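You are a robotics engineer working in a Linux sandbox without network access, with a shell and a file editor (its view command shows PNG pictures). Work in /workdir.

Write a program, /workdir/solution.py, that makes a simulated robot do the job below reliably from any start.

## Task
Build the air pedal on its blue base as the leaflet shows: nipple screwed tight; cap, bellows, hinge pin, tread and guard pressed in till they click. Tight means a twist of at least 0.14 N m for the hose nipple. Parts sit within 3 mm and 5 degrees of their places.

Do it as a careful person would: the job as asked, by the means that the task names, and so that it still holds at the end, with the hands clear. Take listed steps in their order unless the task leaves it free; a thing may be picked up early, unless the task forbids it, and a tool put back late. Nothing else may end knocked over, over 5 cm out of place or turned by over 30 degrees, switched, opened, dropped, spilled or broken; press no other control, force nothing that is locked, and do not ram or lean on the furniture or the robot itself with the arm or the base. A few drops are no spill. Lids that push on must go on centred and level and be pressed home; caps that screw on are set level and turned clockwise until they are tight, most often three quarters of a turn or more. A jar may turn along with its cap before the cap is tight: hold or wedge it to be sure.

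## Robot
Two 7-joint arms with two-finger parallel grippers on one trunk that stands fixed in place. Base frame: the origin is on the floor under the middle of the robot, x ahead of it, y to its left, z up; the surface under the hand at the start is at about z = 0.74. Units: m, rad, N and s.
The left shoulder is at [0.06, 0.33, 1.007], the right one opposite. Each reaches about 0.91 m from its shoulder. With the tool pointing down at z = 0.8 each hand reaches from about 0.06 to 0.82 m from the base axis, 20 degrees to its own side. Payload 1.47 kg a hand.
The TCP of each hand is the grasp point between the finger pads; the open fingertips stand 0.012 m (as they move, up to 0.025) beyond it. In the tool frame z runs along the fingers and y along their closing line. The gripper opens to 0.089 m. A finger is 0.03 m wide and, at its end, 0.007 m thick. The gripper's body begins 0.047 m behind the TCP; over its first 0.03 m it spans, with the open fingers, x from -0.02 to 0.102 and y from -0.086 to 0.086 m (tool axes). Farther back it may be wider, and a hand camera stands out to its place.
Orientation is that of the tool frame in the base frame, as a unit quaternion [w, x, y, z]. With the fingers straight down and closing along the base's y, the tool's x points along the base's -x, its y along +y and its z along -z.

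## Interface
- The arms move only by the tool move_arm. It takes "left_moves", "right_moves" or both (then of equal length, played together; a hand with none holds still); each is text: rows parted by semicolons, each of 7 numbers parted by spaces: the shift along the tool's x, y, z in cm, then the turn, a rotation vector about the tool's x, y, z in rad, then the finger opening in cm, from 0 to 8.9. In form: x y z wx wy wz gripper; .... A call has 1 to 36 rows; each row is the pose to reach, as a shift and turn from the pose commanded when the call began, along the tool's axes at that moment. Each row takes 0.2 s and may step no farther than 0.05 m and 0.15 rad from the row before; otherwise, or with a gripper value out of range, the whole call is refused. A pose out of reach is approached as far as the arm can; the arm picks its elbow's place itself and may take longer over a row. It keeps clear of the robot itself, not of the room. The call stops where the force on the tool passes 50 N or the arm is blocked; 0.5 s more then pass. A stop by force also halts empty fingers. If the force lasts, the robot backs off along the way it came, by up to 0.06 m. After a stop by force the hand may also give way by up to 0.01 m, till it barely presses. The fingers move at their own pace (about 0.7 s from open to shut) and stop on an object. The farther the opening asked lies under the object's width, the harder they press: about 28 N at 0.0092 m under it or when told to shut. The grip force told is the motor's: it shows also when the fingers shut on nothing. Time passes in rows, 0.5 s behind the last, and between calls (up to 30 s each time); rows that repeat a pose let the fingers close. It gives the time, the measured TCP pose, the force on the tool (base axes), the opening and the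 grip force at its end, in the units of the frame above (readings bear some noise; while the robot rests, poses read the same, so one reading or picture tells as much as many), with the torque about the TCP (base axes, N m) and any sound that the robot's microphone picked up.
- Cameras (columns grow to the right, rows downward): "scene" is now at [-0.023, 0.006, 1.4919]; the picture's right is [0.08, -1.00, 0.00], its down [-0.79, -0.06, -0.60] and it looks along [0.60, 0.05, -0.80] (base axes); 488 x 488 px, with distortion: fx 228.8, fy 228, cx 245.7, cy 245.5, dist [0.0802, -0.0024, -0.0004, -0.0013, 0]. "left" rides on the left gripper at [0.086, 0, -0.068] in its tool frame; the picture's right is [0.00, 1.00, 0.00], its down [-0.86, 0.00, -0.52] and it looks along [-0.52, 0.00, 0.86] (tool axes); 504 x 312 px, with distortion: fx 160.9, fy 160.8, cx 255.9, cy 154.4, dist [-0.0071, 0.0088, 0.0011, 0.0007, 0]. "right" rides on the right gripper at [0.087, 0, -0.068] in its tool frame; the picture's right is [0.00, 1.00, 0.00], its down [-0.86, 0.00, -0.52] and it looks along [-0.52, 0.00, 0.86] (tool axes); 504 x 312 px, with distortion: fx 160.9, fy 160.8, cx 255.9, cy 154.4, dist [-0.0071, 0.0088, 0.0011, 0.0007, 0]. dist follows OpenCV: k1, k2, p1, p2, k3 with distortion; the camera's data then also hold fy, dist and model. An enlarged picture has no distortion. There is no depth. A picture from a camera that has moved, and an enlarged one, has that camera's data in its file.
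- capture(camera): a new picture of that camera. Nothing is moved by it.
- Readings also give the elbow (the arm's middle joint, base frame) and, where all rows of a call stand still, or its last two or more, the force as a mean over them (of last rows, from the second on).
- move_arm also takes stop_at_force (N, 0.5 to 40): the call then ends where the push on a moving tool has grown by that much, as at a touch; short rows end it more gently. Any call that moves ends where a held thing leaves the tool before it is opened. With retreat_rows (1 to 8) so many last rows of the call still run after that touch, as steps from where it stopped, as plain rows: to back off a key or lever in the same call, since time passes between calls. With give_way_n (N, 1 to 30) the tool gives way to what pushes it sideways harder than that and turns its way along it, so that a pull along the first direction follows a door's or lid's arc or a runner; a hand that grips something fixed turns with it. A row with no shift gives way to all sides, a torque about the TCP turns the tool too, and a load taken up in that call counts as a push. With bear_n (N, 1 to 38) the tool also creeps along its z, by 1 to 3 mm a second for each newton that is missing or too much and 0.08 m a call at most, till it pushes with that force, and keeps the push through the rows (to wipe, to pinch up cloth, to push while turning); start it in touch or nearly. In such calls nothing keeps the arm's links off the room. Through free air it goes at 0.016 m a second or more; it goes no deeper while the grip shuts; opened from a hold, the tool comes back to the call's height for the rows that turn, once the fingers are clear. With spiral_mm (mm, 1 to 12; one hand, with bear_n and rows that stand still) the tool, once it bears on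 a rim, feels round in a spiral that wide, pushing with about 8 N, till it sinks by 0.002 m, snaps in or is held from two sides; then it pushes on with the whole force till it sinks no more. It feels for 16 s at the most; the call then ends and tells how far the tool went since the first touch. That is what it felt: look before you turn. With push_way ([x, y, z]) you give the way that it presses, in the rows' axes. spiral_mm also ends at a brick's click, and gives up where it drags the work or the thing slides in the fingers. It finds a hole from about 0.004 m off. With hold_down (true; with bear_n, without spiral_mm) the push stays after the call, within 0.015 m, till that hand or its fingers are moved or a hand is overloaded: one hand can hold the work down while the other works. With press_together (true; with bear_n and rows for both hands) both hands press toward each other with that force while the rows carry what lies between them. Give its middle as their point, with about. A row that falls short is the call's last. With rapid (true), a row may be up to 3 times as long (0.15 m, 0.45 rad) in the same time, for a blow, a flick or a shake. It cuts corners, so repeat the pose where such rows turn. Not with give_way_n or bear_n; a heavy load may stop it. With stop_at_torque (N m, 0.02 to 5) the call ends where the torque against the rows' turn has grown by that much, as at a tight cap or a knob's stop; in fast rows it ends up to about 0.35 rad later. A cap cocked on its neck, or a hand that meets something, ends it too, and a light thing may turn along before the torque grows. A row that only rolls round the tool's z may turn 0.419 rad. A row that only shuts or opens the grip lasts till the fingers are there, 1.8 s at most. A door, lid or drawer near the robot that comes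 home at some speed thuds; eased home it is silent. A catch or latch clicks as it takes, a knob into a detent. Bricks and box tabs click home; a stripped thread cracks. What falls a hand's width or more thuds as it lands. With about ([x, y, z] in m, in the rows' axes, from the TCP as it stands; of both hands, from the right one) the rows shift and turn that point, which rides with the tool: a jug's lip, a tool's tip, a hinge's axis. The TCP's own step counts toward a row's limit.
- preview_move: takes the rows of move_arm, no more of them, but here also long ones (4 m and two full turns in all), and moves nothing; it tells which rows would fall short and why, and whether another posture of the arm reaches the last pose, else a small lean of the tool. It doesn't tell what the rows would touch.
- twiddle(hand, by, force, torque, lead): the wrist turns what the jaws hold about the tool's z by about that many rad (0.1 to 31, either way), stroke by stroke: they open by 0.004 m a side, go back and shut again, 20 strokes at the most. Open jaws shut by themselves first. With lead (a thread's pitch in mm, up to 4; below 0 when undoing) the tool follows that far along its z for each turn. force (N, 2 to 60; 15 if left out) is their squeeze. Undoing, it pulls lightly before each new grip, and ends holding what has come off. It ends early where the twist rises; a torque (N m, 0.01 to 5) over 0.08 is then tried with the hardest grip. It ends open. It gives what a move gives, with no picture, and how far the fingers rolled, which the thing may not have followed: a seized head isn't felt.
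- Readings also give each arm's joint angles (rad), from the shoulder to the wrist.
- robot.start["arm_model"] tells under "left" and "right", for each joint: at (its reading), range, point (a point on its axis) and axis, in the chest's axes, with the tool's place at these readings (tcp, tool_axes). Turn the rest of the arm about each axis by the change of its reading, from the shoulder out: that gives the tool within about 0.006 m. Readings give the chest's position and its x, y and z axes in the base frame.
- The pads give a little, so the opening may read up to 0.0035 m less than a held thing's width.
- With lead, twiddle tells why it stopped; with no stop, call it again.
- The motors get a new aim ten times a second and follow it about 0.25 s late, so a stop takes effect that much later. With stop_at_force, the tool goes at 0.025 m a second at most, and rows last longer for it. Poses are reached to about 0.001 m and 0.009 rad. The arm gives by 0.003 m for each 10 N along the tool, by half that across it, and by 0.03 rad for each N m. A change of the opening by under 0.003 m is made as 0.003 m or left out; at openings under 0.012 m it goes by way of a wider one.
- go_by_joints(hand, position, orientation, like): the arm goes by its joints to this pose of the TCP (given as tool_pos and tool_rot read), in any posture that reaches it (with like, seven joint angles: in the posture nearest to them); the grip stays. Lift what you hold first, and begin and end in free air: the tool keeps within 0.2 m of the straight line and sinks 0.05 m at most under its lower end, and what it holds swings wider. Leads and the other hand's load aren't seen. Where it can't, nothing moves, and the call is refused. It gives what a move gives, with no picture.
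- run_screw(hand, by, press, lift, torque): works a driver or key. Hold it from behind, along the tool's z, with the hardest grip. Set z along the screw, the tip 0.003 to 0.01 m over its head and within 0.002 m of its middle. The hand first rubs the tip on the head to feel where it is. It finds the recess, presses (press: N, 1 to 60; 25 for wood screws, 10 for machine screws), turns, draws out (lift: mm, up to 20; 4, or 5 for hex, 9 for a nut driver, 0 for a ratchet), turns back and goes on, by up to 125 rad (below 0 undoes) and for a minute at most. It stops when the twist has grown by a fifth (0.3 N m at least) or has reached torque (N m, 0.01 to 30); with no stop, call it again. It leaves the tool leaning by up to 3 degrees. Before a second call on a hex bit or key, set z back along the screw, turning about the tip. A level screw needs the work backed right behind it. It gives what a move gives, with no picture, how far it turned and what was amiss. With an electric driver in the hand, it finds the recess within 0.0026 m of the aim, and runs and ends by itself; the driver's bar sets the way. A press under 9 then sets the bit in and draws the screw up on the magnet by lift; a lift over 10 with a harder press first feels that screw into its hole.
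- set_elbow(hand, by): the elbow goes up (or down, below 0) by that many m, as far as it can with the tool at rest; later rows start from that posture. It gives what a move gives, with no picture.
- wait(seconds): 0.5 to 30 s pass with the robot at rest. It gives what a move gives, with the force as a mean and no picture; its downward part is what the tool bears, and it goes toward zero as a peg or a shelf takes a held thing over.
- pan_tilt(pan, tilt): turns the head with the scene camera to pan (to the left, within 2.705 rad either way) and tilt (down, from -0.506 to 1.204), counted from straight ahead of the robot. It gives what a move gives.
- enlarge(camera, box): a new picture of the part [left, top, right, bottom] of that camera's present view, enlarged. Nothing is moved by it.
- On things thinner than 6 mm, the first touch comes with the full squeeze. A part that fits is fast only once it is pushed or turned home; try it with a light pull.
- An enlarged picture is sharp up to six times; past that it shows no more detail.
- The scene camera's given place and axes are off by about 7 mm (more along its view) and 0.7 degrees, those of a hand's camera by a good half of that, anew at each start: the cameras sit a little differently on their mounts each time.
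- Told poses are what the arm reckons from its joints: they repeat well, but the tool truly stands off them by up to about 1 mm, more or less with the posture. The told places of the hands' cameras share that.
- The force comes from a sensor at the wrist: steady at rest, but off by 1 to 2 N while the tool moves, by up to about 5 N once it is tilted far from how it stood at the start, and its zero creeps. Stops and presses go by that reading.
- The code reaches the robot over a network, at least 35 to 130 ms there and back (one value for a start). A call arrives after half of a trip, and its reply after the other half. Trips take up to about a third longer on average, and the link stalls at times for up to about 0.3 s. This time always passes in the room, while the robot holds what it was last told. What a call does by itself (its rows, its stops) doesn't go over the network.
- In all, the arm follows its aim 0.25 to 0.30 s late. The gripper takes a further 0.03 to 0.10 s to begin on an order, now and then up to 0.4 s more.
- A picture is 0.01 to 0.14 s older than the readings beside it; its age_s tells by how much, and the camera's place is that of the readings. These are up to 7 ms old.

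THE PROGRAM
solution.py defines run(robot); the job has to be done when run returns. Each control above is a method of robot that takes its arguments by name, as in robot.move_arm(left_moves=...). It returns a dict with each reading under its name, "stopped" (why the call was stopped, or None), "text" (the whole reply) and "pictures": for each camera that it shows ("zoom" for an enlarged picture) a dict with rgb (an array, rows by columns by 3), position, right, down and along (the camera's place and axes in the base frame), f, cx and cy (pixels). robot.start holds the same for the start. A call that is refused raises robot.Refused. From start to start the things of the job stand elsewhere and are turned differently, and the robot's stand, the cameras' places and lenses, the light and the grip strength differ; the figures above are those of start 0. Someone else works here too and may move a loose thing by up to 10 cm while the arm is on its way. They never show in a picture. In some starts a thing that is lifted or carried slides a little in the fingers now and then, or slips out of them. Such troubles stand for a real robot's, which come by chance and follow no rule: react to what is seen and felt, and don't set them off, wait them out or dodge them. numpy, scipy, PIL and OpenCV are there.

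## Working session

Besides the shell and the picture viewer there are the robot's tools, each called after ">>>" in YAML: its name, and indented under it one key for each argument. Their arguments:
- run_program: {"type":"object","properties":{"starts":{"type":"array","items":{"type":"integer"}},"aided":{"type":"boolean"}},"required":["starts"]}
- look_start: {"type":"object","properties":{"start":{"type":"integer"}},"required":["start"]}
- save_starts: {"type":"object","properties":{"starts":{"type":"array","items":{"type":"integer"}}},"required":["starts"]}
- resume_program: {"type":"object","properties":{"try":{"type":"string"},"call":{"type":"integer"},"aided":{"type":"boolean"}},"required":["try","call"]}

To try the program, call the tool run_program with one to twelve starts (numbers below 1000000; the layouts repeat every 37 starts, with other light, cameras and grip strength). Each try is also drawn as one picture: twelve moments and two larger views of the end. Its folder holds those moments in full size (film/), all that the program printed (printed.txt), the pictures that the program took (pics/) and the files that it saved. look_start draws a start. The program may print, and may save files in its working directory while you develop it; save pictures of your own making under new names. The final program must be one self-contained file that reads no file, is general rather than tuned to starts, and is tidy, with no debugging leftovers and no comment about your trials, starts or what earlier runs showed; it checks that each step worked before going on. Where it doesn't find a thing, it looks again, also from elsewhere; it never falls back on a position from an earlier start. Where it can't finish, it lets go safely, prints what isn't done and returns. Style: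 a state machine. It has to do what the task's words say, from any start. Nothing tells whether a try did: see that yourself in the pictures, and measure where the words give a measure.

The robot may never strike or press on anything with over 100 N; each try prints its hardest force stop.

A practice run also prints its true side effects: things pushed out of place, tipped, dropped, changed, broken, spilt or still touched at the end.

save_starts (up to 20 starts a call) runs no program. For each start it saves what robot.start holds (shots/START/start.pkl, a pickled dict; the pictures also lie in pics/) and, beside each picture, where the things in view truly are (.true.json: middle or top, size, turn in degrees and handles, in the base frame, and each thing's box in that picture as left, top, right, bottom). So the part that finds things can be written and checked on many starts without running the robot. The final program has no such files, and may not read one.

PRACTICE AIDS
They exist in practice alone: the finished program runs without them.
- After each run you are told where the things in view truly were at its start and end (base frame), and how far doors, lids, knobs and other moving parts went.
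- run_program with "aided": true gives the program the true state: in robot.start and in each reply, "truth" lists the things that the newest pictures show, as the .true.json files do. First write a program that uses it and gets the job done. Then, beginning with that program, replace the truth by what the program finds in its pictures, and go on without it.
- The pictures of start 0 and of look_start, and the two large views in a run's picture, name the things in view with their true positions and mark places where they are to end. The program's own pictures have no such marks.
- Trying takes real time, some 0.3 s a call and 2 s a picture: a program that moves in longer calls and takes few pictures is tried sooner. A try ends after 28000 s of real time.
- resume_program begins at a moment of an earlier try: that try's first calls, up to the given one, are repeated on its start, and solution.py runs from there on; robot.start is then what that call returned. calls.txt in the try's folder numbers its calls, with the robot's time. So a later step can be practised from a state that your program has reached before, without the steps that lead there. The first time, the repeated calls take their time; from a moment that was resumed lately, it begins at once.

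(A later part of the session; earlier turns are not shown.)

View /workdir/runs/035_start8/film.png

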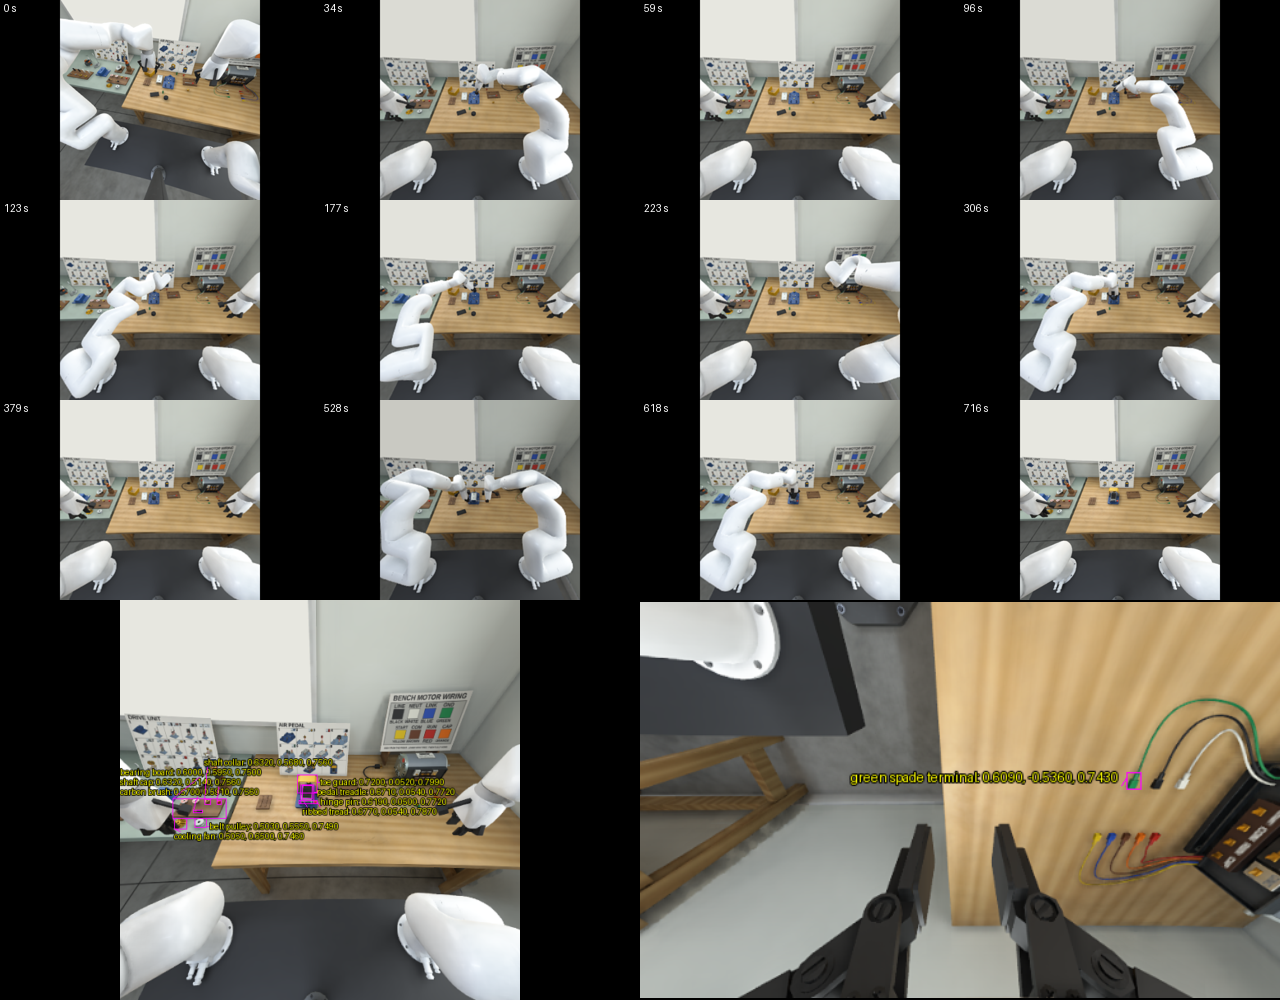

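```bash
cd /workdir; cat > dev/lg.sh <<'EOF'
#!/bin/bash
# lg.sh run_start pattern [before] [after] [max]: overview lines round a pattern
d=$(printf 'runs/%03d_start%s' ${1%_*} ${1#*_})
grep -v '^     ' $d/log.txt | grep -v 'true base' | grep -m${5:-1} -B${3:-14} -A${4:-2} -E "$2" | cut -c1-160
EOF
chmod +x dev/lg.sh; dev/lg.sh 35_12 'met something' 16 14; echo ----; dev/lg.sh 35_21 'cap does not go' 60 14
```

```text
    ~ true pin [570.0 -90.0 772.0] yaw -86.0 tilt 90 mine [570.2 -88.3 772.4]
   load v93 pin 0.75/0.75 in tool [-0.0 -0.3 -0.1][0.0 -0.0 0.1]
   base v93 right [0.75] at [643.9 3.0 740.3] 0.5 moved [0.3 0.0 -0.1][-0.0 0.0 -0.1]
   push depth 91.4 limit 8 -> went 82.2 side [-0.3 -0.0 -0.2] force 10.1 clicks 1
   short 1.1 off [0.3 0.0 -0.4][-0.4 -0.0 -0.5]
   push depth 20.0 limit 28 -> went 5.9 side [-1.0 -0.0 -0.4] force 7.9 clicks 2
CONFIRM step 6 pin  [calls 506 views 94 real 1340s] r tilt 0 yaw 90 camv
SURVEY step 7 tread  [calls 506 views 94 real 1340s] l tilt 0 yaw 89 camv
   base v94 scene [0.82] at [644.4 4.9 740.1] -0.9 moved [0.5 1.9 -0.2][-0.0 0.0 -1.4]
TAKE step 7 tread  [calls 508 views 96 real 1348s] l tilt 0 yaw 89 camv
   plan tread left cost 0.38 w 48 tilt 0 yaw -65 camv 
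    ~ true tread [512.0 216.0 759.0] yaw -156.0 tilt 0 mine [521.5 222.1 745.0]
   seek v96 left tread 0.96 at [511.6 210.9 744.6] moved [-9.9 -11.1 -0.4][0.1 0.0 0.6]
    ~ true tread [512.0 216.0 759.0] yaw -156.0 tilt 0 mine [511.6 210.9 744.6]
   refine v97 take_state tread 0.66 [1.1 0.1 1.3][-0.3 -0.2 0.0]
   refine v97 take_state tread 0.45 [1.1 0.2 1.4][-0.3 -0.1 0.0]
!! SETBACK the fingers met something short of the tread
RECOVER step 7 tread  [calls 516 views 98 real 1362s] l tilt 0 yaw -64 camv
SURVEY step 7 tread  [calls 518 views 98 real 1364s] l tilt 0 yaw -64 camv
   base v98 scene [0.81] at [644.4 4.8 740.1] -0.9 moved [-0.0 -0.0 -0.0][0.0 -0.0 0.0]
   seek v100 scene tread 1.00 at [521.5 222.1 745.0] moved [0.6 1.2 0.1][-0.0 0.0 -5.7]
TAKE step 7 tread  [calls 520 views 101 real 1374s] l tilt 0 yaw 90 camv
   plan tread left cost 0.38 w 48 tilt 0 yaw -65 camv 
    ~ true tread [512.0 216.0 759.0] yaw -156.0 tilt 0 mine [521.5 222.1 745.0]
   seek v101 left tread 0.96 at [511.5 211.1 744.7] moved [-9.9 -11.0 -0.3][0.1 0.0 0.6]
    ~ true tread [512.0 216.0 759.0] yaw -156.0 tilt 0 mine [511.5 211.1 744.7]
   refine v102 take_state tread 0.66 [1.3 0.1 1.2][-0.2 -0.1 -0.0]
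   refine v102 take_state tread 0.42 [1.3 0.1 1.3][-0.2 -0.1 -0.0]
!! SETBACK the fingers met something short of the tread
RECOVER step 7 tread  [calls 528 views 103 real 1391s] l tilt 0 yaw -64 camv
SURVEY step 7 tread  [calls 530 views 103 real 1393s] l tilt 0 yaw -64 camv
----
   plan cap right cost 1.11 w 15 tilt 59 yaw -162 cam^ 
    ~ true cap [662.0 -465.0 747.0] yaw 22.0 tilt 90 mine [662.9 -466.7 747.4]
   seek v40 right cap 1.16 at [661.2 -466.0 747.2] moved [-1.8 0.8 -0.2][0.0 -0.0 3.8]
    ~ true cap [662.0 -465.0 747.0] yaw 22.0 tilt 90 mine [661.2 -466.0 747.2]
   refine v41 take_state cap 0.82 [-0.2 -0.3 0.6][-0.0 0.0 0.2]
   refine v41 take_state cap 0.83 [0.4 0.1 -0.7][-0.0 0.0 -0.4]
!! SETBACK the cap has slipped out
RECOVER step 1 cap  [calls 115 views 42 real 528s] r tilt 60 yaw -158 cam^
SURVEY step 1 cap  [calls 117 views 42 real 530s] r tilt 60 yaw -158 cam^
   base v42 scene [0.80] at [595.7 -101.9 740.0] -0.8 moved [-0.0 0.1 -0.0][-0.0 -0.0 0.0]
   seek v44 scene cap 1.15 at [600.1 -487.4 747.3] moved [-0.0 -0.5 -0.0][-0.0 0.0 1.2]
TAKE step 1 cap  [calls 119 views 45 real 541s] r tilt 0 yaw -89 camv
   plan cap right cost 1.16 w 15 tilt 43 yaw -163 cam^ 
    ~ true cap [600.0 -485.0 748.0] yaw 108.0 tilt 90 mine [600.1 -487.4 747.3]
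   seek v45 right cap 1.22 at [600.1 -486.2 747.0] moved [0.0 1.3 -0.3][-1.0 3.3 -178.2]
TAKE step 1 cap  [calls 122 views 46 real 550s] r tilt 44 yaw -163 cam^
   plan cap right cost 1.79 w 19 tilt 3 yaw 107 cam^ stopover [454.7 -248.1 747.4]
    ~ true cap [600.0 -485.0 748.0] yaw 108.0 tilt 90 mine [600.1 -486.2 747.0]
   seek v46 right cap 1.16 at [600.7 -486.1 747.6] moved [0.5 0.1 0.5][-0.0 0.0 -0.6]
    ~ true cap [600.0 -485.0 748.0] yaw 108.0 tilt 90 mine [600.7 -486.1 747.6]
   refine v47 take_state cap 0.90 [0.2 -0.5 0.9][0.0 -0.0 0.2]
   refine v47 take_state cap 0.90 [0.2 -0.6 1.0][0.0 -0.0 0.3]
PUT_DOWN step 1 cap  [calls 131 views 48 real 574s] r tilt 3 yaw 107 cam^
!! SETBACK the right arm was stopped: stopped (right hand): the held thing left the tool; the commanded pose is now the measured one
RECOVER step 1 cap  [calls 132 views 48 real 577s] r tilt 5 yaw -150 cam^
SURVEY step 1 cap  [calls 134 views 48 real 579s] r tilt 5 yaw -150 cam^
   base v48 scene [0.80] at [595.8 -102.0 740.0] -0.8 moved [0.1 -0.1 -0.0][0.0 0.0 0.0]
   seek v50 scene cap 1.16 at [460.1 -249.9 749.4] moved [0.9 -0.6 -0.0][0.0 0.0 0.0]
TAKE step 1 cap  [calls 135 views 51 real 586s] r tilt 0 yaw -89 camv
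   plan cap right cost 0.29 w 15 tilt 0 yaw -90 camv 
    ~ true cap [458.0 -248.0 749.0] yaw 7.0 tilt 180 mine [460.1 -249.9 749.4]
   seek v51 right cap 1.19 at [459.2 -249.4 750.2] moved [-0.9 0.6 0.8][0.1 -0.0 -0.0]
    ~ true cap [458.0 -248.0 749.0] yaw 7.0 tilt 180 mine [459.2 -249.4 750.2]
   refine v52 take_state cap 0.95 [0.3 0.3 0.9][0.1 -0.0 -0.0]
   refine v52 take_state cap 0.90 [0.3 0.5 1.0][0.1 -0.0 -0.0]
SEAT step 1 cap  [calls 143 views 53 real 604s] r tilt 0 yaw -90 camv
    ~ true cap [674.0 -102.0 833.0] yaw 7.0 tilt 179 mine [674.8 -102.9 834.7]
   load v53 cap 0.87/0.87 in tool [-0.5 0.5 -0.2][-0.0 -0.1 0.0]
   base v53 right [0.74] at [595.4 -102.7 739.5] -0.8 moved [-0.3 -0.6 -0.5][-0.2 0.2 -0.0]
    ~ true cap [673.0 -102.0 802.0] yaw 7.0 tilt 179 mine [674.3 -104.2 803.2]
   load v54 cap 0.85/0.85 in tool [0.1 0.2 0.1][-0.0 0.0 -0.0]
   base v54 right [0.75] at [595.5 -102.6 739.7] -0.9 moved [0.1 -0.0 0.3][0.1 -0.0 -0.1]
   push depth 27.0 limit 4 -> went 3.6 side [0.9 0.3 0.0] force 5.7 clicks 0
   short 15.5 off [0.9 0.5 -0.0][0.2 -0.2 -0.0]
   short 16.0 off [0.9 0.4 -0.0][0.1 0.0 -0.0]
   push depth 27.0 limit 4 -> went 3.5 side [1.0 -0.1 0.0] force 5.3 clicks 0
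   short 15.6 off [2.6 0.4 -0.0][0.3 -0.3 -0.0]
   short 15.8 off [2.7 0.5 -0.0][0.2 -0.0 -0.0]
   push depth 27.0 limit 4 -> went 4.2 side [0.6 1.0 0.0] force 6.0 clicks 0
   short 15.6 off [-0.4 0.7 -0.0][-0.1 -0.4 0.0]
   short 15.8 off [-0.2 0.7 -0.0][-0.3 -0.0 0.0]
   push depth 27.0 limit 4 -> went 3.1 side [0.8 0.6 0.0] force 6.0 clicks 0
   short 15.7 off [1.1 -0.7 -0.0][0.3 -0.3 -0.0]
   short 15.9 off [0.8 -0.7 -0.0][0.2 -0.0 -0.0]
   push depth 27.0 limit 4 -> went 4.5 side [-0.1 0.3 0.0] force 4.3 clicks 0
   short 15.6 off [0.6 1.9 -0.0][0.2 -0.0 -0.0]
   short 15.7 off [0.9 2.0 -0.0][0.2 -0.0 -0.0]
   push depth 27.0 limit 4 -> went 3.4 side [0.7 0.4 0.0] force 5.2 clicks 0
   short 15.5 off [1.0 -0.1 -0.0][0.2 -0.2 -0.0]
   short 15.5 off [1.0 0.2 -0.0][0.2 -0.0 -0.0]
!! SETBACK the cap does not go in
RECOVER step 1 cap  [calls 191 views 55 real 677s] r tilt 0 yaw -90 camv
PUT_DOWN step 1 cap  [calls 194 views 55 real 682s] r tilt 0 yaw -90 camv
   push depth 20.0 limit 2 -> went 3.3 side [0.4 0.3 0.0] force 7.5 clicks 0
SURVEY step 1 cap  [calls 203 views 55 real 701s] r tilt 0 yaw -89 camv
   base v55 scene [0.79] at [595.7 -101.9 740.0] -0.8 moved [0.2 0.6 0.2][0.1 -0.1 0.1]
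   seek v57 scene cap 1.16 at [450.6 -240.9 749.4] moved [0.2 -0.6 -0.0][0.0 -0.0 0.0]
TAKE step 1 cap  [calls 204 views 58 real 711s] r tilt 0 yaw -89 camv
   plan cap right cost 0.29 w 15 tilt 0 yaw -90 camv 
    ~ true cap [449.0 -239.0 749.0] yaw 8.0 tilt 180 mine [450.6 -240.9 749.4]
   seek v58 right cap 1.21 at [449.8 -240.5 750.3] moved [-0.7 0.4 0.9][0.1 -0.0 0.0]
    ~ true cap [449.0 -239.0 749.0] yaw 8.0 tilt 180 mine [449.8 -240.5 750.3]
   refine v59 take_state cap 0.97 [0.0 0.6 0.6][0.0 -0.0 -0.0]
   refine v59 take_state cap 0.94 [0.0 0.4 0.4][0.1 -0.0 -0.0]
SEAT step 1 cap  [calls 212 views 60 real 731s] r tilt 0 yaw -90 camv
```

```bash
cd /workdir; python3 dev/ov.py 35_21 4 0.9 44 45 50 51 52 35_12:96 97 100 && cp /tmp/m.png /tmp/m1.png;  dev/lg.sh 35_2 'cap does not go' 45 0 | grep -v short | cut -c1-130; echo; dev/lg.sh 35_16 'cap does not go' 40 0 | grep -v short | cut -c1-130
```

```text
TAKE step 1 cap  [calls 83 views 34 real 434s] l tilt 0 yaw 90 camv
   plan cap right cost 0.99 w 15 tilt 52 yaw -166 cam^ 
    ~ true cap [672.0 -387.0 747.0] yaw 13.0 tilt 90 mine [670.3 -386.4 747.4]
   seek v34 right cap 1.20 at [673.9 -386.8 747.2] moved [3.6 -0.4 -0.1][-0.0 0.0 -0.9]
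    ~ true cap [672.0 -387.0 747.0] yaw 13.0 tilt 90 mine [673.9 -386.8 747.2]
   refine v35 take_state cap 0.87 [-0.3 0.2 0.3][-0.0 0.1 0.4]
   refine v35 take_state cap 0.87 [-0.4 0.1 0.8][-0.0 0.1 0.6]
SEAT step 1 cap  [calls 91 views 36 real 457s] r tilt 51 yaw -166 cam^
!! SETBACK the right arm was stopped: stopped in row 6 (right hand): the held thing left the tool; the commanded pose is now the m
RECOVER step 1 cap  [calls 93 views 36 real 460s] r tilt 49 yaw 149 cam^
SURVEY step 1 cap  [calls 95 views 36 real 462s] r tilt 49 yaw 149 cam^
   base v36 scene [0.80] at [695.3 -47.9 740.1] 0.6 moved [-0.1 -0.1 0.0][0.0 0.0 0.0]
   seek v38 scene cap 1.19 at [699.8 -351.4 747.3] moved [1.9 -1.1 -0.0][0.0 -0.0 -0.7]
TAKE step 1 cap  [calls 96 views 39 real 471s] r tilt 0 yaw -90 camv
   plan cap right cost 0.99 w 15 tilt 52 yaw -165 cam^ 
    ~ true cap [703.0 -352.0 748.0] yaw -74.0 tilt 90 mine [699.8 -351.4 747.3]
   seek v39 right cap 1.18 at [703.4 -351.5 747.2] moved [3.6 -0.1 -0.1][-0.0 0.0 1.2]
    ~ true cap [703.0 -352.0 748.0] yaw -74.0 tilt 90 mine [703.4 -351.5 747.2]
   refine v40 take_state cap 0.66 [0.6 0.3 -0.4][0.0 -0.0 -0.2]
   refine v40 take_state cap 0.75 [0.1 0.1 -0.3][-0.0 0.0 -0.1]
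SEAT step 1 cap  [calls 104 views 41 real 489s] r tilt 51 yaw -164 cam^
    ~ true cap [772.0 -48.0 833.0] yaw 147.0 tilt 179 mine [773.8 -46.9 834.2]
   load v41 cap 0.66/0.66 in tool [-0.2 0.4 -0.1][-0.0 -0.0 0.0]
   base v41 right [0.83] at [696.1 -47.4 740.4] 0.6 moved [0.9 0.6 0.3][-0.1 0.1 -0.0]
    ~ true cap [774.0 -48.0 803.0] yaw 147.0 tilt 179 mine [775.5 -46.6 804.5]
   load v42 cap 0.71/0.71 in tool [0.5 0.1 0.6][-0.0 0.2 0.0]
   base v42 right [0.81] at [696.2 -47.3 740.5] 0.6 moved [0.1 0.0 0.1][0.0 0.1 0.0]
   push depth 27.0 limit 4 -> went 4.7 side [0.4 0.1 0.0] force 5.3 clicks 0
   push depth 27.0 limit 4 -> went 4.4 side [0.8 0.0 0.0] force 5.1 clicks 0
   push depth 27.0 limit 4 -> went 6.3 side [0.6 0.0 0.0] force 5.8 clicks 0
   push depth 27.0 limit 4 -> went 4.5 side [0.2 0.1 0.0] force 4.8 clicks 0
   push depth 27.0 limit 4 -> went 4.7 side [0.5 -0.6 0.0] force 4.6 clicks 0
   push depth 27.0 limit 4 -> went 5.3 side [0.5 0.3 0.0] force 5.0 clicks 0
!! SETBACK the cap does not go in

   base v33 left [0.79] at [643.8 50.6 740.0] -0.3 moved [-1.0 1.0 0.1][-0.1 -0.0 -0.3]
CONFIRM step 0 nipple  [calls 114 views 34 real 549s] l tilt 12 yaw -160 cam^
    ~ true nipple [722.0 50.0 772.0] yaw -169.0 tilt 0 mine [722.8 50.2 775.5]
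   base v34 left [0.67] at [643.2 51.1 739.8] -0.1 moved [-0.5 0.5 -0.2][-0.0 0.2 0.2]
   refine v34 sits nipple 0.73 [-0.2 -0.3 -1.0][0.5 -2.1 0.0]
SURVEY step 1 cap  [calls 114 views 35 real 550s] l tilt 12 yaw -160 cam^
   base v35 scene [0.79] at [644.9 50.5 740.0] 0.2 moved [1.5 -0.7 0.2][0.2 -0.3 0.4]
   seek v37 scene cap 1.16 at [761.3 -24.5 747.3] moved [0.8 0.8 -0.0][-0.0 0.0 1.3]
TAKE step 1 cap  [calls 116 views 38 real 560s] l tilt 0 yaw 89 camv
   plan cap right cost 0.98 w 15 tilt 51 yaw -148 cam^ 
    ~ true cap [761.0 -24.0 748.0] yaw -56.0 tilt 90 mine [761.3 -24.5 747.3]
   seek v38 right cap 1.15 at [760.6 -24.4 747.2] moved [-0.7 0.1 -0.2][-0.0 0.0 2.4]
    ~ true cap [761.0 -24.0 748.0] yaw -56.0 tilt 90 mine [760.6 -24.4 747.2]
   refine v39 take_state cap 0.68 [0.1 -0.0 -0.3][0.0 -0.0 0.0]
   refine v39 take_state cap 0.75 [0.1 0.0 -0.4][0.0 -0.0 0.0]
SEAT step 1 cap  [calls 124 views 40 real 580s] r tilt 51 yaw -146 cam^
    ~ true cap [723.0 50.0 835.0] yaw -168.0 tilt 179 mine [723.7 50.5 835.1]
   load v40 cap 0.65/0.65 in tool [-0.3 -0.5 -0.3][-0.0 -0.1 0.0]
   base v40 right [0.81] at [644.9 50.3 740.0] 0.3 moved [0.0 -0.1 -0.1][-0.2 0.0 0.0]
    ~ true cap [723.0 50.0 802.0] yaw -168.0 tilt 179 mine [724.0 50.7 803.1]
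   load v41 cap 0.58/0.58 in tool [0.2 -0.0 0.3][-0.0 0.1 0.0]
   base v41 right [0.76] at [644.8 50.4 739.9] 0.3 moved [-0.1 0.0 -0.0][-0.1 0.1 0.0]
   push depth 27.0 limit 4 -> went 5.2 side [0.6 0.9 0.0] force 4.8 clicks 0
   push depth 27.0 limit 4 -> went 5.2 side [0.9 0.3 0.0] force 5.3 clicks 0
   push depth 27.0 limit 4 -> went 4.9 side [0.5 0.2 0.0] force 4.8 clicks 0
   push depth 27.0 limit 4 -> went 5.6 side [1.2 0.2 0.0] force 4.2 clicks 0
   push depth 27.0 limit 4 -> went 5.2 side [0.4 0.6 0.0] force 5.0 clicks 0
   push depth 27.0 limit 4 -> went 5.2 side [0.8 0.6 0.0] force 4.5 clicks 0
!! SETBACK the cap does not go in
```

View /tmp/m1.png

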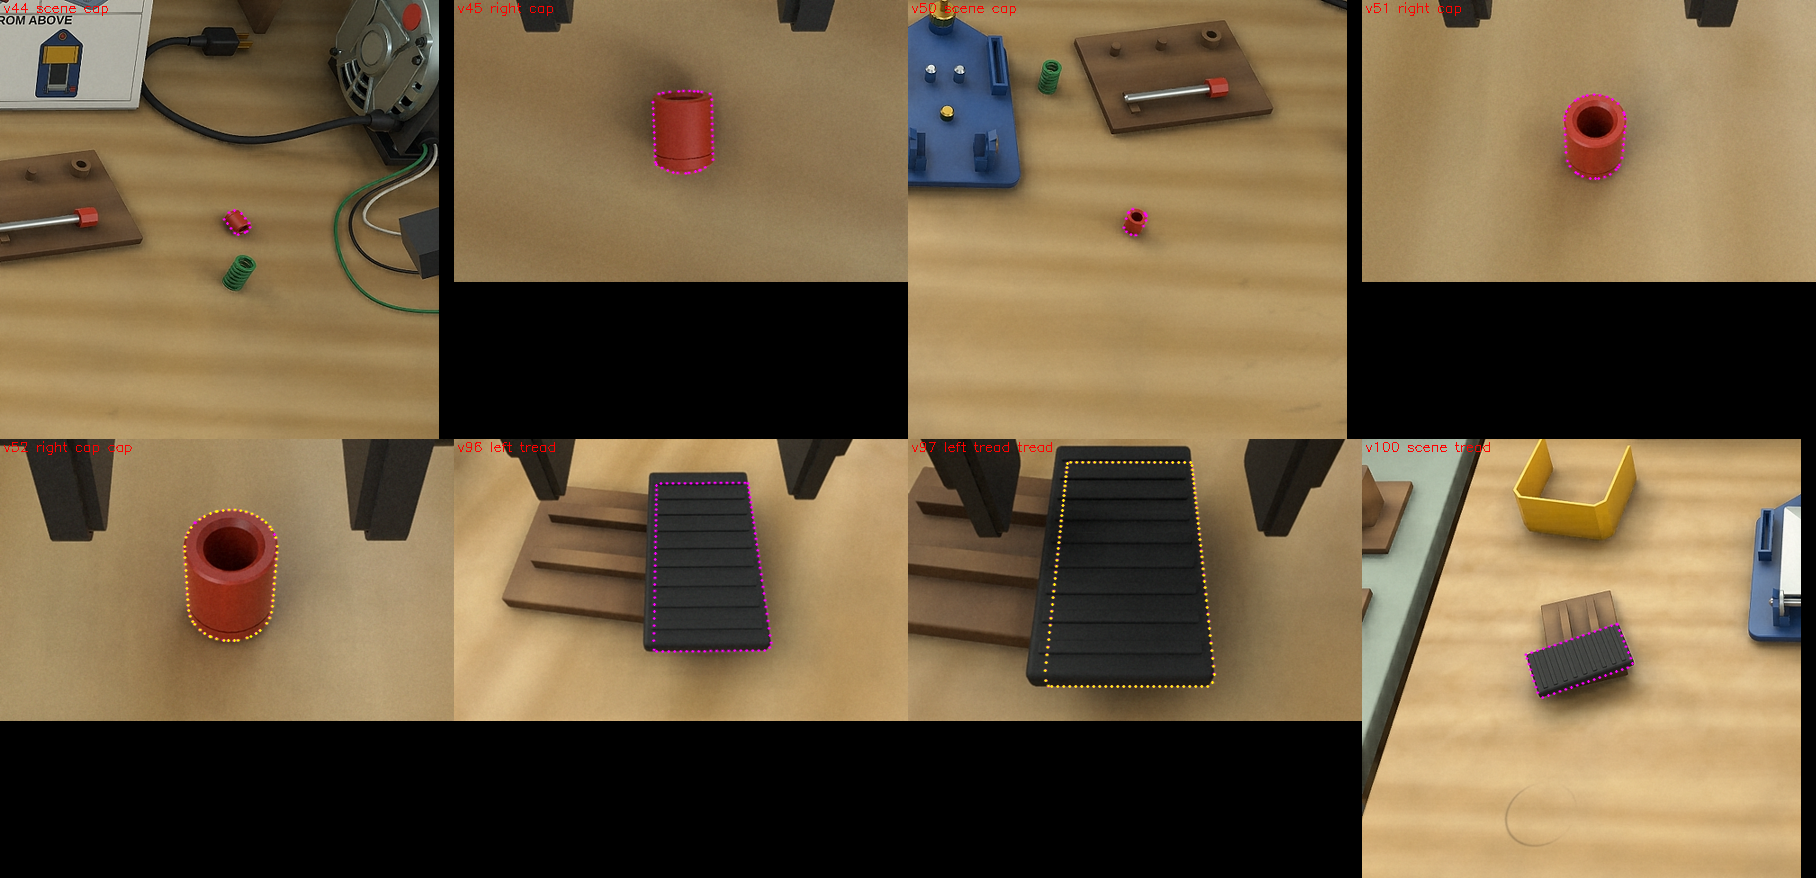

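```bash
cd /workdir; for s in 10 16 30 33 36 3; do echo == $s; dev/lg.sh 35_$s 'base is not' 5 0; done; echo; dev/lg.sh 35_3 'guard does not' 32 0 | cut -c1-120
```

```text
== 10
   load v94 guard 0.83/0.83 in tool [0.1 -0.5 -0.2][0.1 -0.1 -0.0]
   base v94 left [0.50 0.18 0.45 0.15] at [698.2 -49.3 739.8] -0.8 moved [4.0 -0.4 -0.2][0.0 -0.1 -0.3]
    ~ true guard [725.0 -50.0 817.0] yaw 89.0 tilt 0 mine [724.4 -49.0 817.6]
   load v95 guard 0.85/0.85 in tool [-0.0 0.6 -0.0][0.0 0.1 0.1]
   base v95 left [0.44 0.27 0.39 0.14] at [698.2 -49.3 740.0] -0.8 moved [0.0 -0.0 0.2][0.0 0.1 0.0]
!! SETBACK the base is not where it was
== 16
   load v100 guard 0.83/0.83 in tool [0.6 -0.5 0.7][-0.1 -0.3 0.4]
   base v100 left [0.53 0.58 0.42 0.52] at [634.6 53.8 740.1] -1.2 moved [-10.9 0.8 0.0][-0.0 0.1 -0.2]
    ~ true guard [660.0 52.0 818.0] yaw 89.0 tilt 0 mine [660.9 53.2 817.7]
   load v101 guard 0.88/0.88 in tool [-0.1 0.1 -0.0][-0.1 -0.0 -0.1]
   base v101 left [0.41 0.41 0.36 0.35] at [634.6 53.8 740.0] -1.2 moved [-0.0 0.0 -0.1][-0.0 -0.0 0.0]
!! SETBACK the base is not where it was
== 30
   load v101 guard 0.87/0.87 in tool [0.4 -0.5 0.3][-0.1 -0.0 0.0]
   base v101 left [0.63] at [646.8 -48.1 739.9] -1.2 moved [1.8 0.4 -0.2][-0.0 0.1 -0.8]
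    ~ true guard [671.0 -48.0 817.0] yaw 89.0 tilt 1 mine [672.3 -48.0 817.1]
   load v102 guard 0.90/0.90 in tool [0.3 -0.0 -0.0][-0.1 0.0 0.1]
   base v102 left [0.37 0.34 0.31 0.33] at [646.8 -48.1 740.0] -1.2 moved [0.0 -0.0 0.1][0.0 0.0 0.0]
!! SETBACK the base is not where it was
== 33
   load v101 guard 0.83/0.83 in tool [0.1 0.0 -0.2][0.0 -0.0 0.1]
   base v101 left [0.37 0.10 0.47 0.30] at [602.3 53.8 740.0] 2.7 moved [7.2 2.4 0.1][0.0 -0.0 3.3]
    ~ true guard [628.0 56.0 818.0] yaw 93.0 tilt 0 mine [628.3 55.4 817.6]
   load v102 guard 0.82/0.82 in tool [-0.2 0.1 -0.1][-0.0 -0.0 -0.0]
   base v102 left [0.30 0.13 0.36 0.39] at [602.3 53.8 740.0] 2.7 moved [0.0 0.0 0.0][-0.0 0.0 -0.0]
!! SETBACK the base is not where it was
== 36
   load v93 guard 0.90/0.90 in tool [0.0 0.1 0.1][0.2 -0.2 0.2]
   base v93 left [0.67] at [594.6 53.5 740.0] -1.2 moved [0.1 -1.6 -0.0][0.0 0.0 0.5]
    ~ true guard [621.0 53.0 817.0] yaw 89.0 tilt 1 mine [620.6 53.7 817.4]
   load v94 guard 0.92/0.92 in tool [-0.2 0.4 -0.2][-0.1 -0.1 0.0]
   base v94 left [0.43 0.30 0.39 0.24] at [594.6 53.5 740.0] -1.2 moved [-0.0 -0.0 0.0][0.0 -0.0 -0.0]
!! SETBACK the base is not where it was
== 3
   load v30 nipple 0.58/0.58 in tool [0.4 -1.1 0.5][-0.0 0.1 -0.0]
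   base v30 left [0.48 0.42 0.03 0.50] at [645.6 110.4 740.0] -7.4 moved [1.1 8.9 0.1][-0.0 0.0 -7.8]
    ~ true nipple [724.0 101.0 786.0] yaw 170.0 tilt 1 mine [724.3 100.6 786.0]
   load v31 nipple 0.49/0.49 in tool [-0.4 1.1 -0.5][0.0 -0.1 0.0]
   base v31 left [0.45 0.45 0.25 0.06] at [645.6 110.4 740.0] -7.4 moved [0.0 -0.0 0.0][0.0 0.0 0.0]
!! SETBACK the base is not where it was

   refine v98 take_state guard 0.63 [0.1 -0.1 0.4][-0.2 -0.0 0.2]
SEAT step 8 guard  [calls 450 views 99 real 1262s] l tilt 46 yaw -150 camv
    ~ true guard [671.0 104.0 849.0] yaw 89.0 tilt 0 mine [670.7 103.4 849.3]
   load v99 guard 0.89/0.89 in tool [0.3 -1.4 0.8][-0.1 -0.1 0.1]
   base v99 left [0.57] at [644.4 103.0 740.0] -1.1 moved [-0.2 -1.0 -0.1][-0.1 0.1 -0.4]
    ~ true guard [670.0 102.0 818.0] yaw 89.0 tilt 0 mine [670.2 102.5 817.0]
   load v100 guard 0.90/0.90 in tool [0.4 -0.2 -0.4][-0.0 0.0 0.1]
   base v100 left [0.53 0.56 0.50 0.39] at [633.5 103.4 740.0] -1.2 moved [-10.9 0.4 0.1][0.0 -0.0 -0.1]
    ~ true guard [659.0 102.0 817.0] yaw 89.0 tilt 0 mine [659.8 102.9 817.6]
   load v101 guard 0.88/0.88 in tool [-0.3 0.4 0.1][-0.1 0.0 -0.0]
   base v101 left [0.46 0.66 0.50 0.48] at [622.3 103.5 740.0] -1.1 moved [-11.1 0.1 -0.1][-0.0 -0.0 0.1]
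    ~ true guard [648.0 103.0 817.0] yaw 89.0 tilt 0 mine [648.2 103.1 817.4]
   load v102 guard 0.90/0.90 in tool [0.2 -0.3 0.1][0.0 -0.1 0.0]
   base v102 left [0.43 0.62 0.36 0.28] at [610.1 105.0 739.8] 0.4 moved [-12.2 1.5 -0.1][-0.0 0.0 1.6]
   push depth 27.0 limit 9 -> went 5.8 side [-0.7 -0.4 0.0] force 9.5 clicks 4
   short 14.2 off [-0.1 -0.4 -0.0][0.1 -0.7 -0.3]
   short 14.1 off [0.0 -0.2 -0.0][0.1 -0.3 -0.2]
   push depth 27.0 limit 9 -> went 6.1 side [0.3 -0.4 0.0] force 9.2 clicks 4
   short 14.0 off [2.0 -0.7 -0.0][-0.0 -0.8 0.4]
   short 14.2 off [2.4 -0.6 -0.0][0.2 -0.3 0.2]
   push depth 27.0 limit 9 -> went 5.8 side [0.1 -1.0 0.0] force 9.9 clicks 4
   short 13.9 off [-0.4 -0.3 -0.0][0.0 -0.8 -0.1]
   short 13.9 off [-0.3 -0.2 -0.0][-0.0 -0.1 -0.2]
   push depth 27.0 limit 9 -> went 6.1 side [0.0 -0.4 0.0] force 10.9 clicks 4
   short 13.8 off [0.7 -2.3 -0.0][-0.2 -0.5 0.3]
   short 13.9 off [1.0 -2.2 -0.0][-0.0 -0.1 0.2]
   push depth 27.0 limit 9 -> went 6.1 side [-0.6 -0.4 0.0] force 10.8 clicks 4
   short 14.2 off [0.7 1.0 -0.0][0.3 -0.7 -0.1]
   short 14.1 off [1.0 1.2 -0.0][0.2 -0.3 -0.1]
   push depth 27.0 limit 9 -> went 5.4 side [-0.6 -0.2 0.0] force 9.0 clicks 4
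   short 13.8 off [-0.3 0.2 -0.0][-0.0 -0.4 0.0]
   short 13.9 off [-0.1 0.2 -0.0][0.1 -0.0 -0.0]
!! SETBACK the guard does not go in
```

```bash
cd /workdir; python3 dev/ov.py 35_3 4 0.9 99 100 30 31 35_10:94 95 35_30:101 102 35_33:101 102 35_36:93 94
```

```text
(no output)
```

View /tmp/m.png

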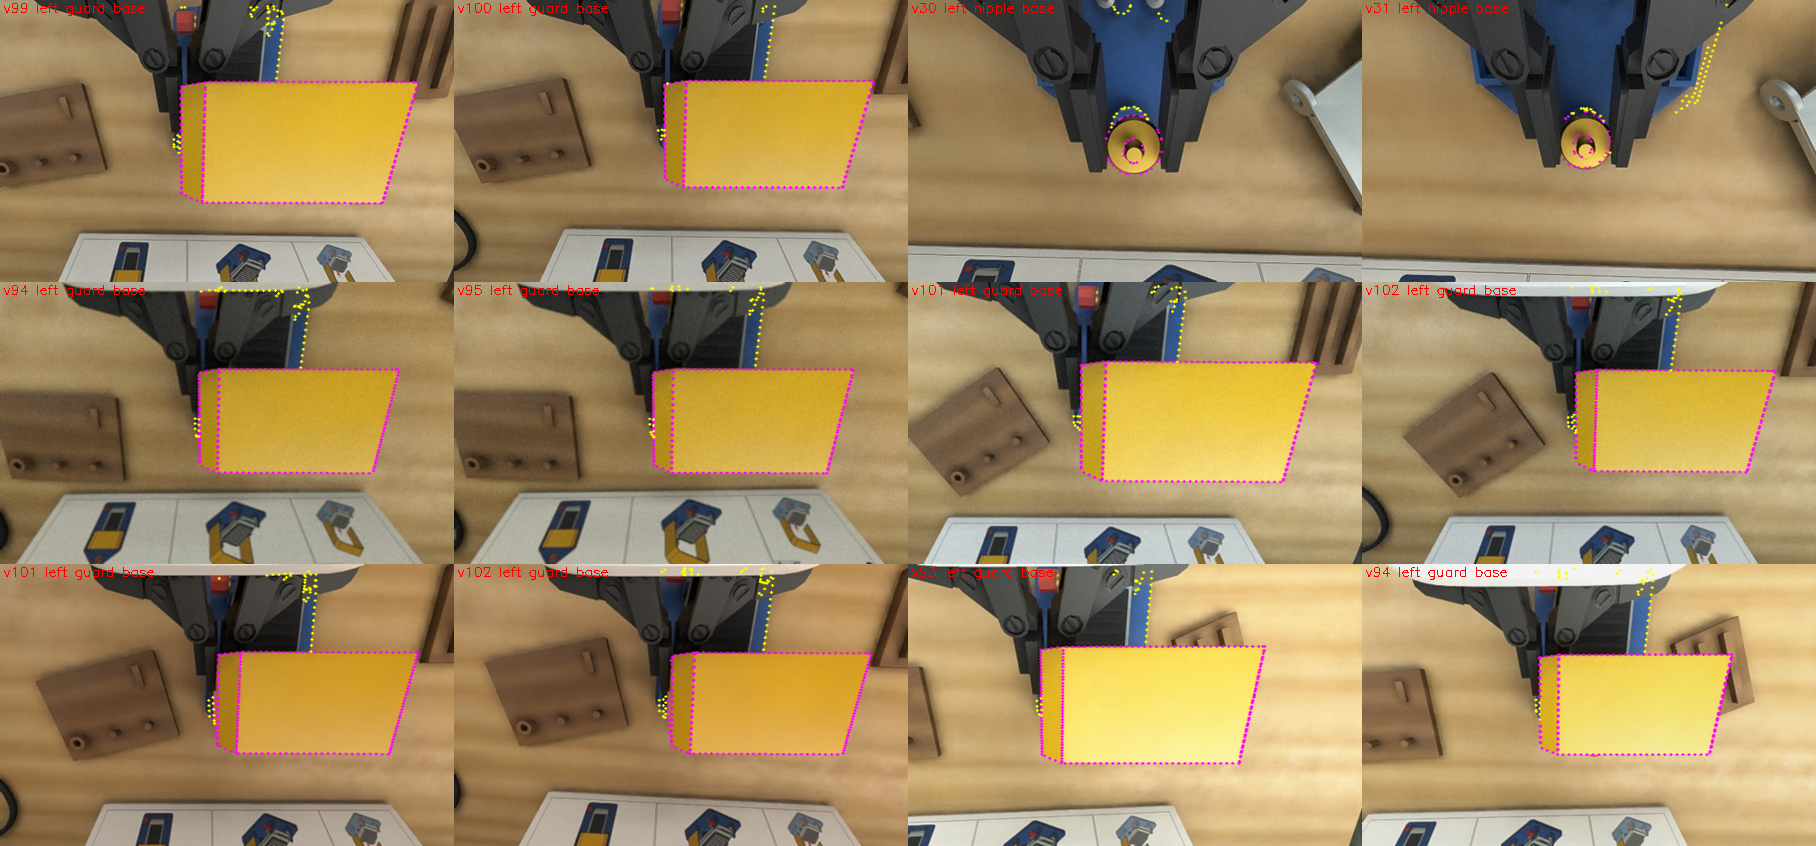

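```bash
cd /workdir; for s in 2 12 21 33 5; do echo == $s; grep -v 'true base' runs/035_start$s/log.txt | grep -B5 -E 'SETBACK.*(slipped|left the tool)' | grep -v refine | cut -c1-175; done
```

```text
== 2
      t: 218.0 r r1 p[658.2 -390.1 768.6] F[-0.4 0.1 0.3] M[0.03 0.02 -0.01] o14.8/28  
      t: 219.6 r r5 p[657.8 -390.4 819.2] F[-0.2 0.1 0.2] M[0.03 0.03 -0.02] o14.8/28  
SEAT step 1 cap  [calls 91 views 36 real 457s] r tilt 51 yaw -166 cam^
      refused the right arm refused: it found no way there; nothing moved
      t: 221.3 r r25 p[716.6 -354.4 822.1] F[-0.1 -0.1 0.2] M[0.04 0.04 0.01] o3.2/0 STOP stopped in row 6 (right hand): the held thing left the tool; the commanded pose is no
!! SETBACK the right arm was stopped: stopped in row 6 (right hand): the held thing left the tool; the commanded pose is now the measured one
--
      t: 326.2 r r1 p[508.8 232.6 784.4] F[0.6 0.5 -0.2] M[0.05 0.13 0.09] o32.8/0  
      t: 328.8 r r10 p[509.4 253.2 768.3] F[1.0 0.4 -0.2] M[0.06 0.16 0.13] o32.8/0  
      t: 329.9 r r1 p[509.4 252.9 768.9] F[1.1 0.7 -0.4] M[0.06 0.17 0.14] o14.8/28  
      t: 331.3 r r5 p[509.3 252.7 817.3] F[0.9 0.5 -0.6] M[0.08 0.14 0.10] o1.6/0 STOP stopped in row 5 (right hand): the held thing left the tool; the commanded pose is now t
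!! SETBACK the cap has slipped out
== 12
      t: 418.0 l r1 p[440.5 -179.6 785.0] F[-0.4 0.7 -0.3] M[-0.08 -0.01 0.12] o32.3/0  
      t: 420.6 l r10 p[430.7 -197.4 769.6] F[-0.3 0.5 0.1] M[-0.03 -0.02 0.09] o32.3/0  
      t: 421.6 l r1 p[430.6 -197.4 769.6] F[-0.2 0.2 0.2] M[0.01 -0.02 0.06] o14.8/28  
      t: 423.3 l r5 p[430.9 -197.3 819.4] F[-0.5 0.8 0.0] M[-0.07 -0.05 0.13] o3.2/0 STOP stopped in row 5 (left hand): the held thing left the tool; the commanded pose is now
!! SETBACK the cap has slipped out
== 21
      t: 274.9 r r1 p[626.5 -479.1 778.4] F[0.4 0.0 -0.4] M[0.02 -0.02 0.00] o32.3/0  
      t: 277.5 r r10 p[647.0 -472.2 766.4] F[0.0 0.3 -0.2] M[-0.01 -0.03 -0.05] o32.3/0  
      t: 278.8 r r1 p[646.5 -472.6 766.3] F[0.0 0.0 -0.5] M[0.03 -0.06 -0.02] o14.8/28  
      t: 280.3 r r5 p[645.9 -472.2 815.9] F[-0.1 -0.1 -0.5] M[0.04 -0.06 -0.02] o3.2/0 STOP stopped in row 5 (right hand): the held thing left the tool; the commanded pose is 
!! SETBACK the cap has slipped out
--
      t: 312.0 r r10 p[604.7 -497.3 769.9] F[-0.2 0.5 -1.0] M[-0.07 -0.02 0.01] o37.2/0  
      t: 313.2 r r1 p[604.8 -497.3 770.0] F[0.1 0.4 -0.5] M[-0.07 0.01 0.00] o18.8/28  
      t: 314.9 r r5 p[604.0 -497.2 820.3] F[0.3 0.2 -0.5] M[-0.03 0.06 -0.01] o18.8/28  
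PUT_DOWN step 1 cap  [calls 131 views 48 real 574s] r tilt 3 yaw 107 cam^
      t: 317.5 r J p[459.4 -236.0 819.9] F[-0.1 0.6 -0.1] M[-0.09 0.00 -0.01] o6.4/0 STOP stopped (right hand): the held thing left the tool; the commanded pose is now the mea
!! SETBACK the right arm was stopped: stopped (right hand): the held thing left the tool; the commanded pose is now the measured one
--
      t: 994.7 l r1 p[330.4 469.7 980.1] F[0.1 0.1 -0.2] M[0.00 0.02 -0.01] o40.5/0  
      t: 995.5 r r1 p[674.6 -103.4 821.7] F[0.4 -0.1 -0.4] M[-0.02 0.05 0.00] o14.8/28  
      t: 997.2 r r5 p[674.3 -103.7 862.1] F[0.7 0.1 -0.3] M[-0.03 0.11 -0.01] o14.8/28  
PUT_DOWN step 1 cap  [calls 683 views 104 real 1542s] r tilt 0 yaw 156 camv
      t: 999.6 r J p[459.7 -235.6 823.8] F[0.2 -0.2 -0.5] M[0.00 0.02 -0.01] o1.5/0 STOP stopped (right hand): the held thing left the tool; the commanded pose is now the meas
!! SETBACK the right arm was stopped: stopped (right hand): the held thing left the tool; the commanded pose is now the measured one
== 33
      t: 92.2 r r1 p[680.4 -142.1 805.5] F[0.3 0.1 0.1] M[0.01 0.05 0.01] o52.7/0  
      t: 94.9 r r10 p[680.1 -141.6 780.6] F[-0.1 0.2 0.2] M[-0.02 -0.02 0.01] o52.7/0  
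      t: 96.0 r r1 p[680.0 -141.6 780.7] F[-0.2 0.1 0.3] M[-0.01 -0.02 0.00] o34.7/28  
      t: 97.8 r r5 p[680.2 -141.5 830.3] F[0.0 0.0 -0.2] M[0.00 0.00 0.00] o22.9/0 STOP stopped in row 5 (right hand): the held thing left the tool; the commanded pose is now 
!! SETBACK the nipple has slipped out
--
      t: 824.8 l r10 p[449.2 -209.7 840.8] F[0.2 0.2 0.2] M[-0.02 0.02 0.00] o67.6/0  
      t: 825.9 l r1 p[449.3 -209.6 840.9] F[0.7 0.8 0.6] M[-0.08 0.08 0.00] o49.6/28  
      t: 827.6 l r5 p[449.4 -209.8 890.9] F[0.4 0.6 -1.2] M[-0.08 0.05 0.00] o49.6/27  
SEAT step 8 guard  [calls 487 views 95 real 1354s] l tilt 0 yaw 149 camv
      t: 829.5 l J p[532.5 -109.0 908.3] F[-0.8 0.4 -0.5] M[-0.07 -0.15 -0.02] o37.5/0 STOP stopped (left hand): the held thing left the tool; the commanded pose is now the me
!! SETBACK the left arm was stopped: stopped (left hand): the held thing left the tool; the commanded pose is now the measured one
== 5
      t: 660.4 l r1 p[575.4 -49.7 815.5] F[0.1 0.3 -0.5] M[-0.06 0.01 -0.01] o48.1/28  
      t: 661.8 l r4 p[574.5 -49.7 855.0] F[0.0 0.3 -0.4] M[-0.05 0.00 -0.01] o48.1/28  
      t: 662.6 r r1 p[329.8 -470.3 980.6] F[0.3 0.2 0.1] M[-0.04 0.03 0.02] o33.7/0  
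PUT_DOWN step 7 tread  [calls 461 views 81 real 1173s] l tilt 0 yaw 178 camv
      t: 664.4 l J p[475.5 -167.3 829.0] F[0.9 1.6 0.4] M[-0.19 0.10 -0.03] o35.9/0 STOP stopped (left hand): the held thing left the tool; the commanded pose is now the measu
!! SETBACK the left arm was stopped: stopped (left hand): the held thing left the tool; the commanded pose is now the measured one
```

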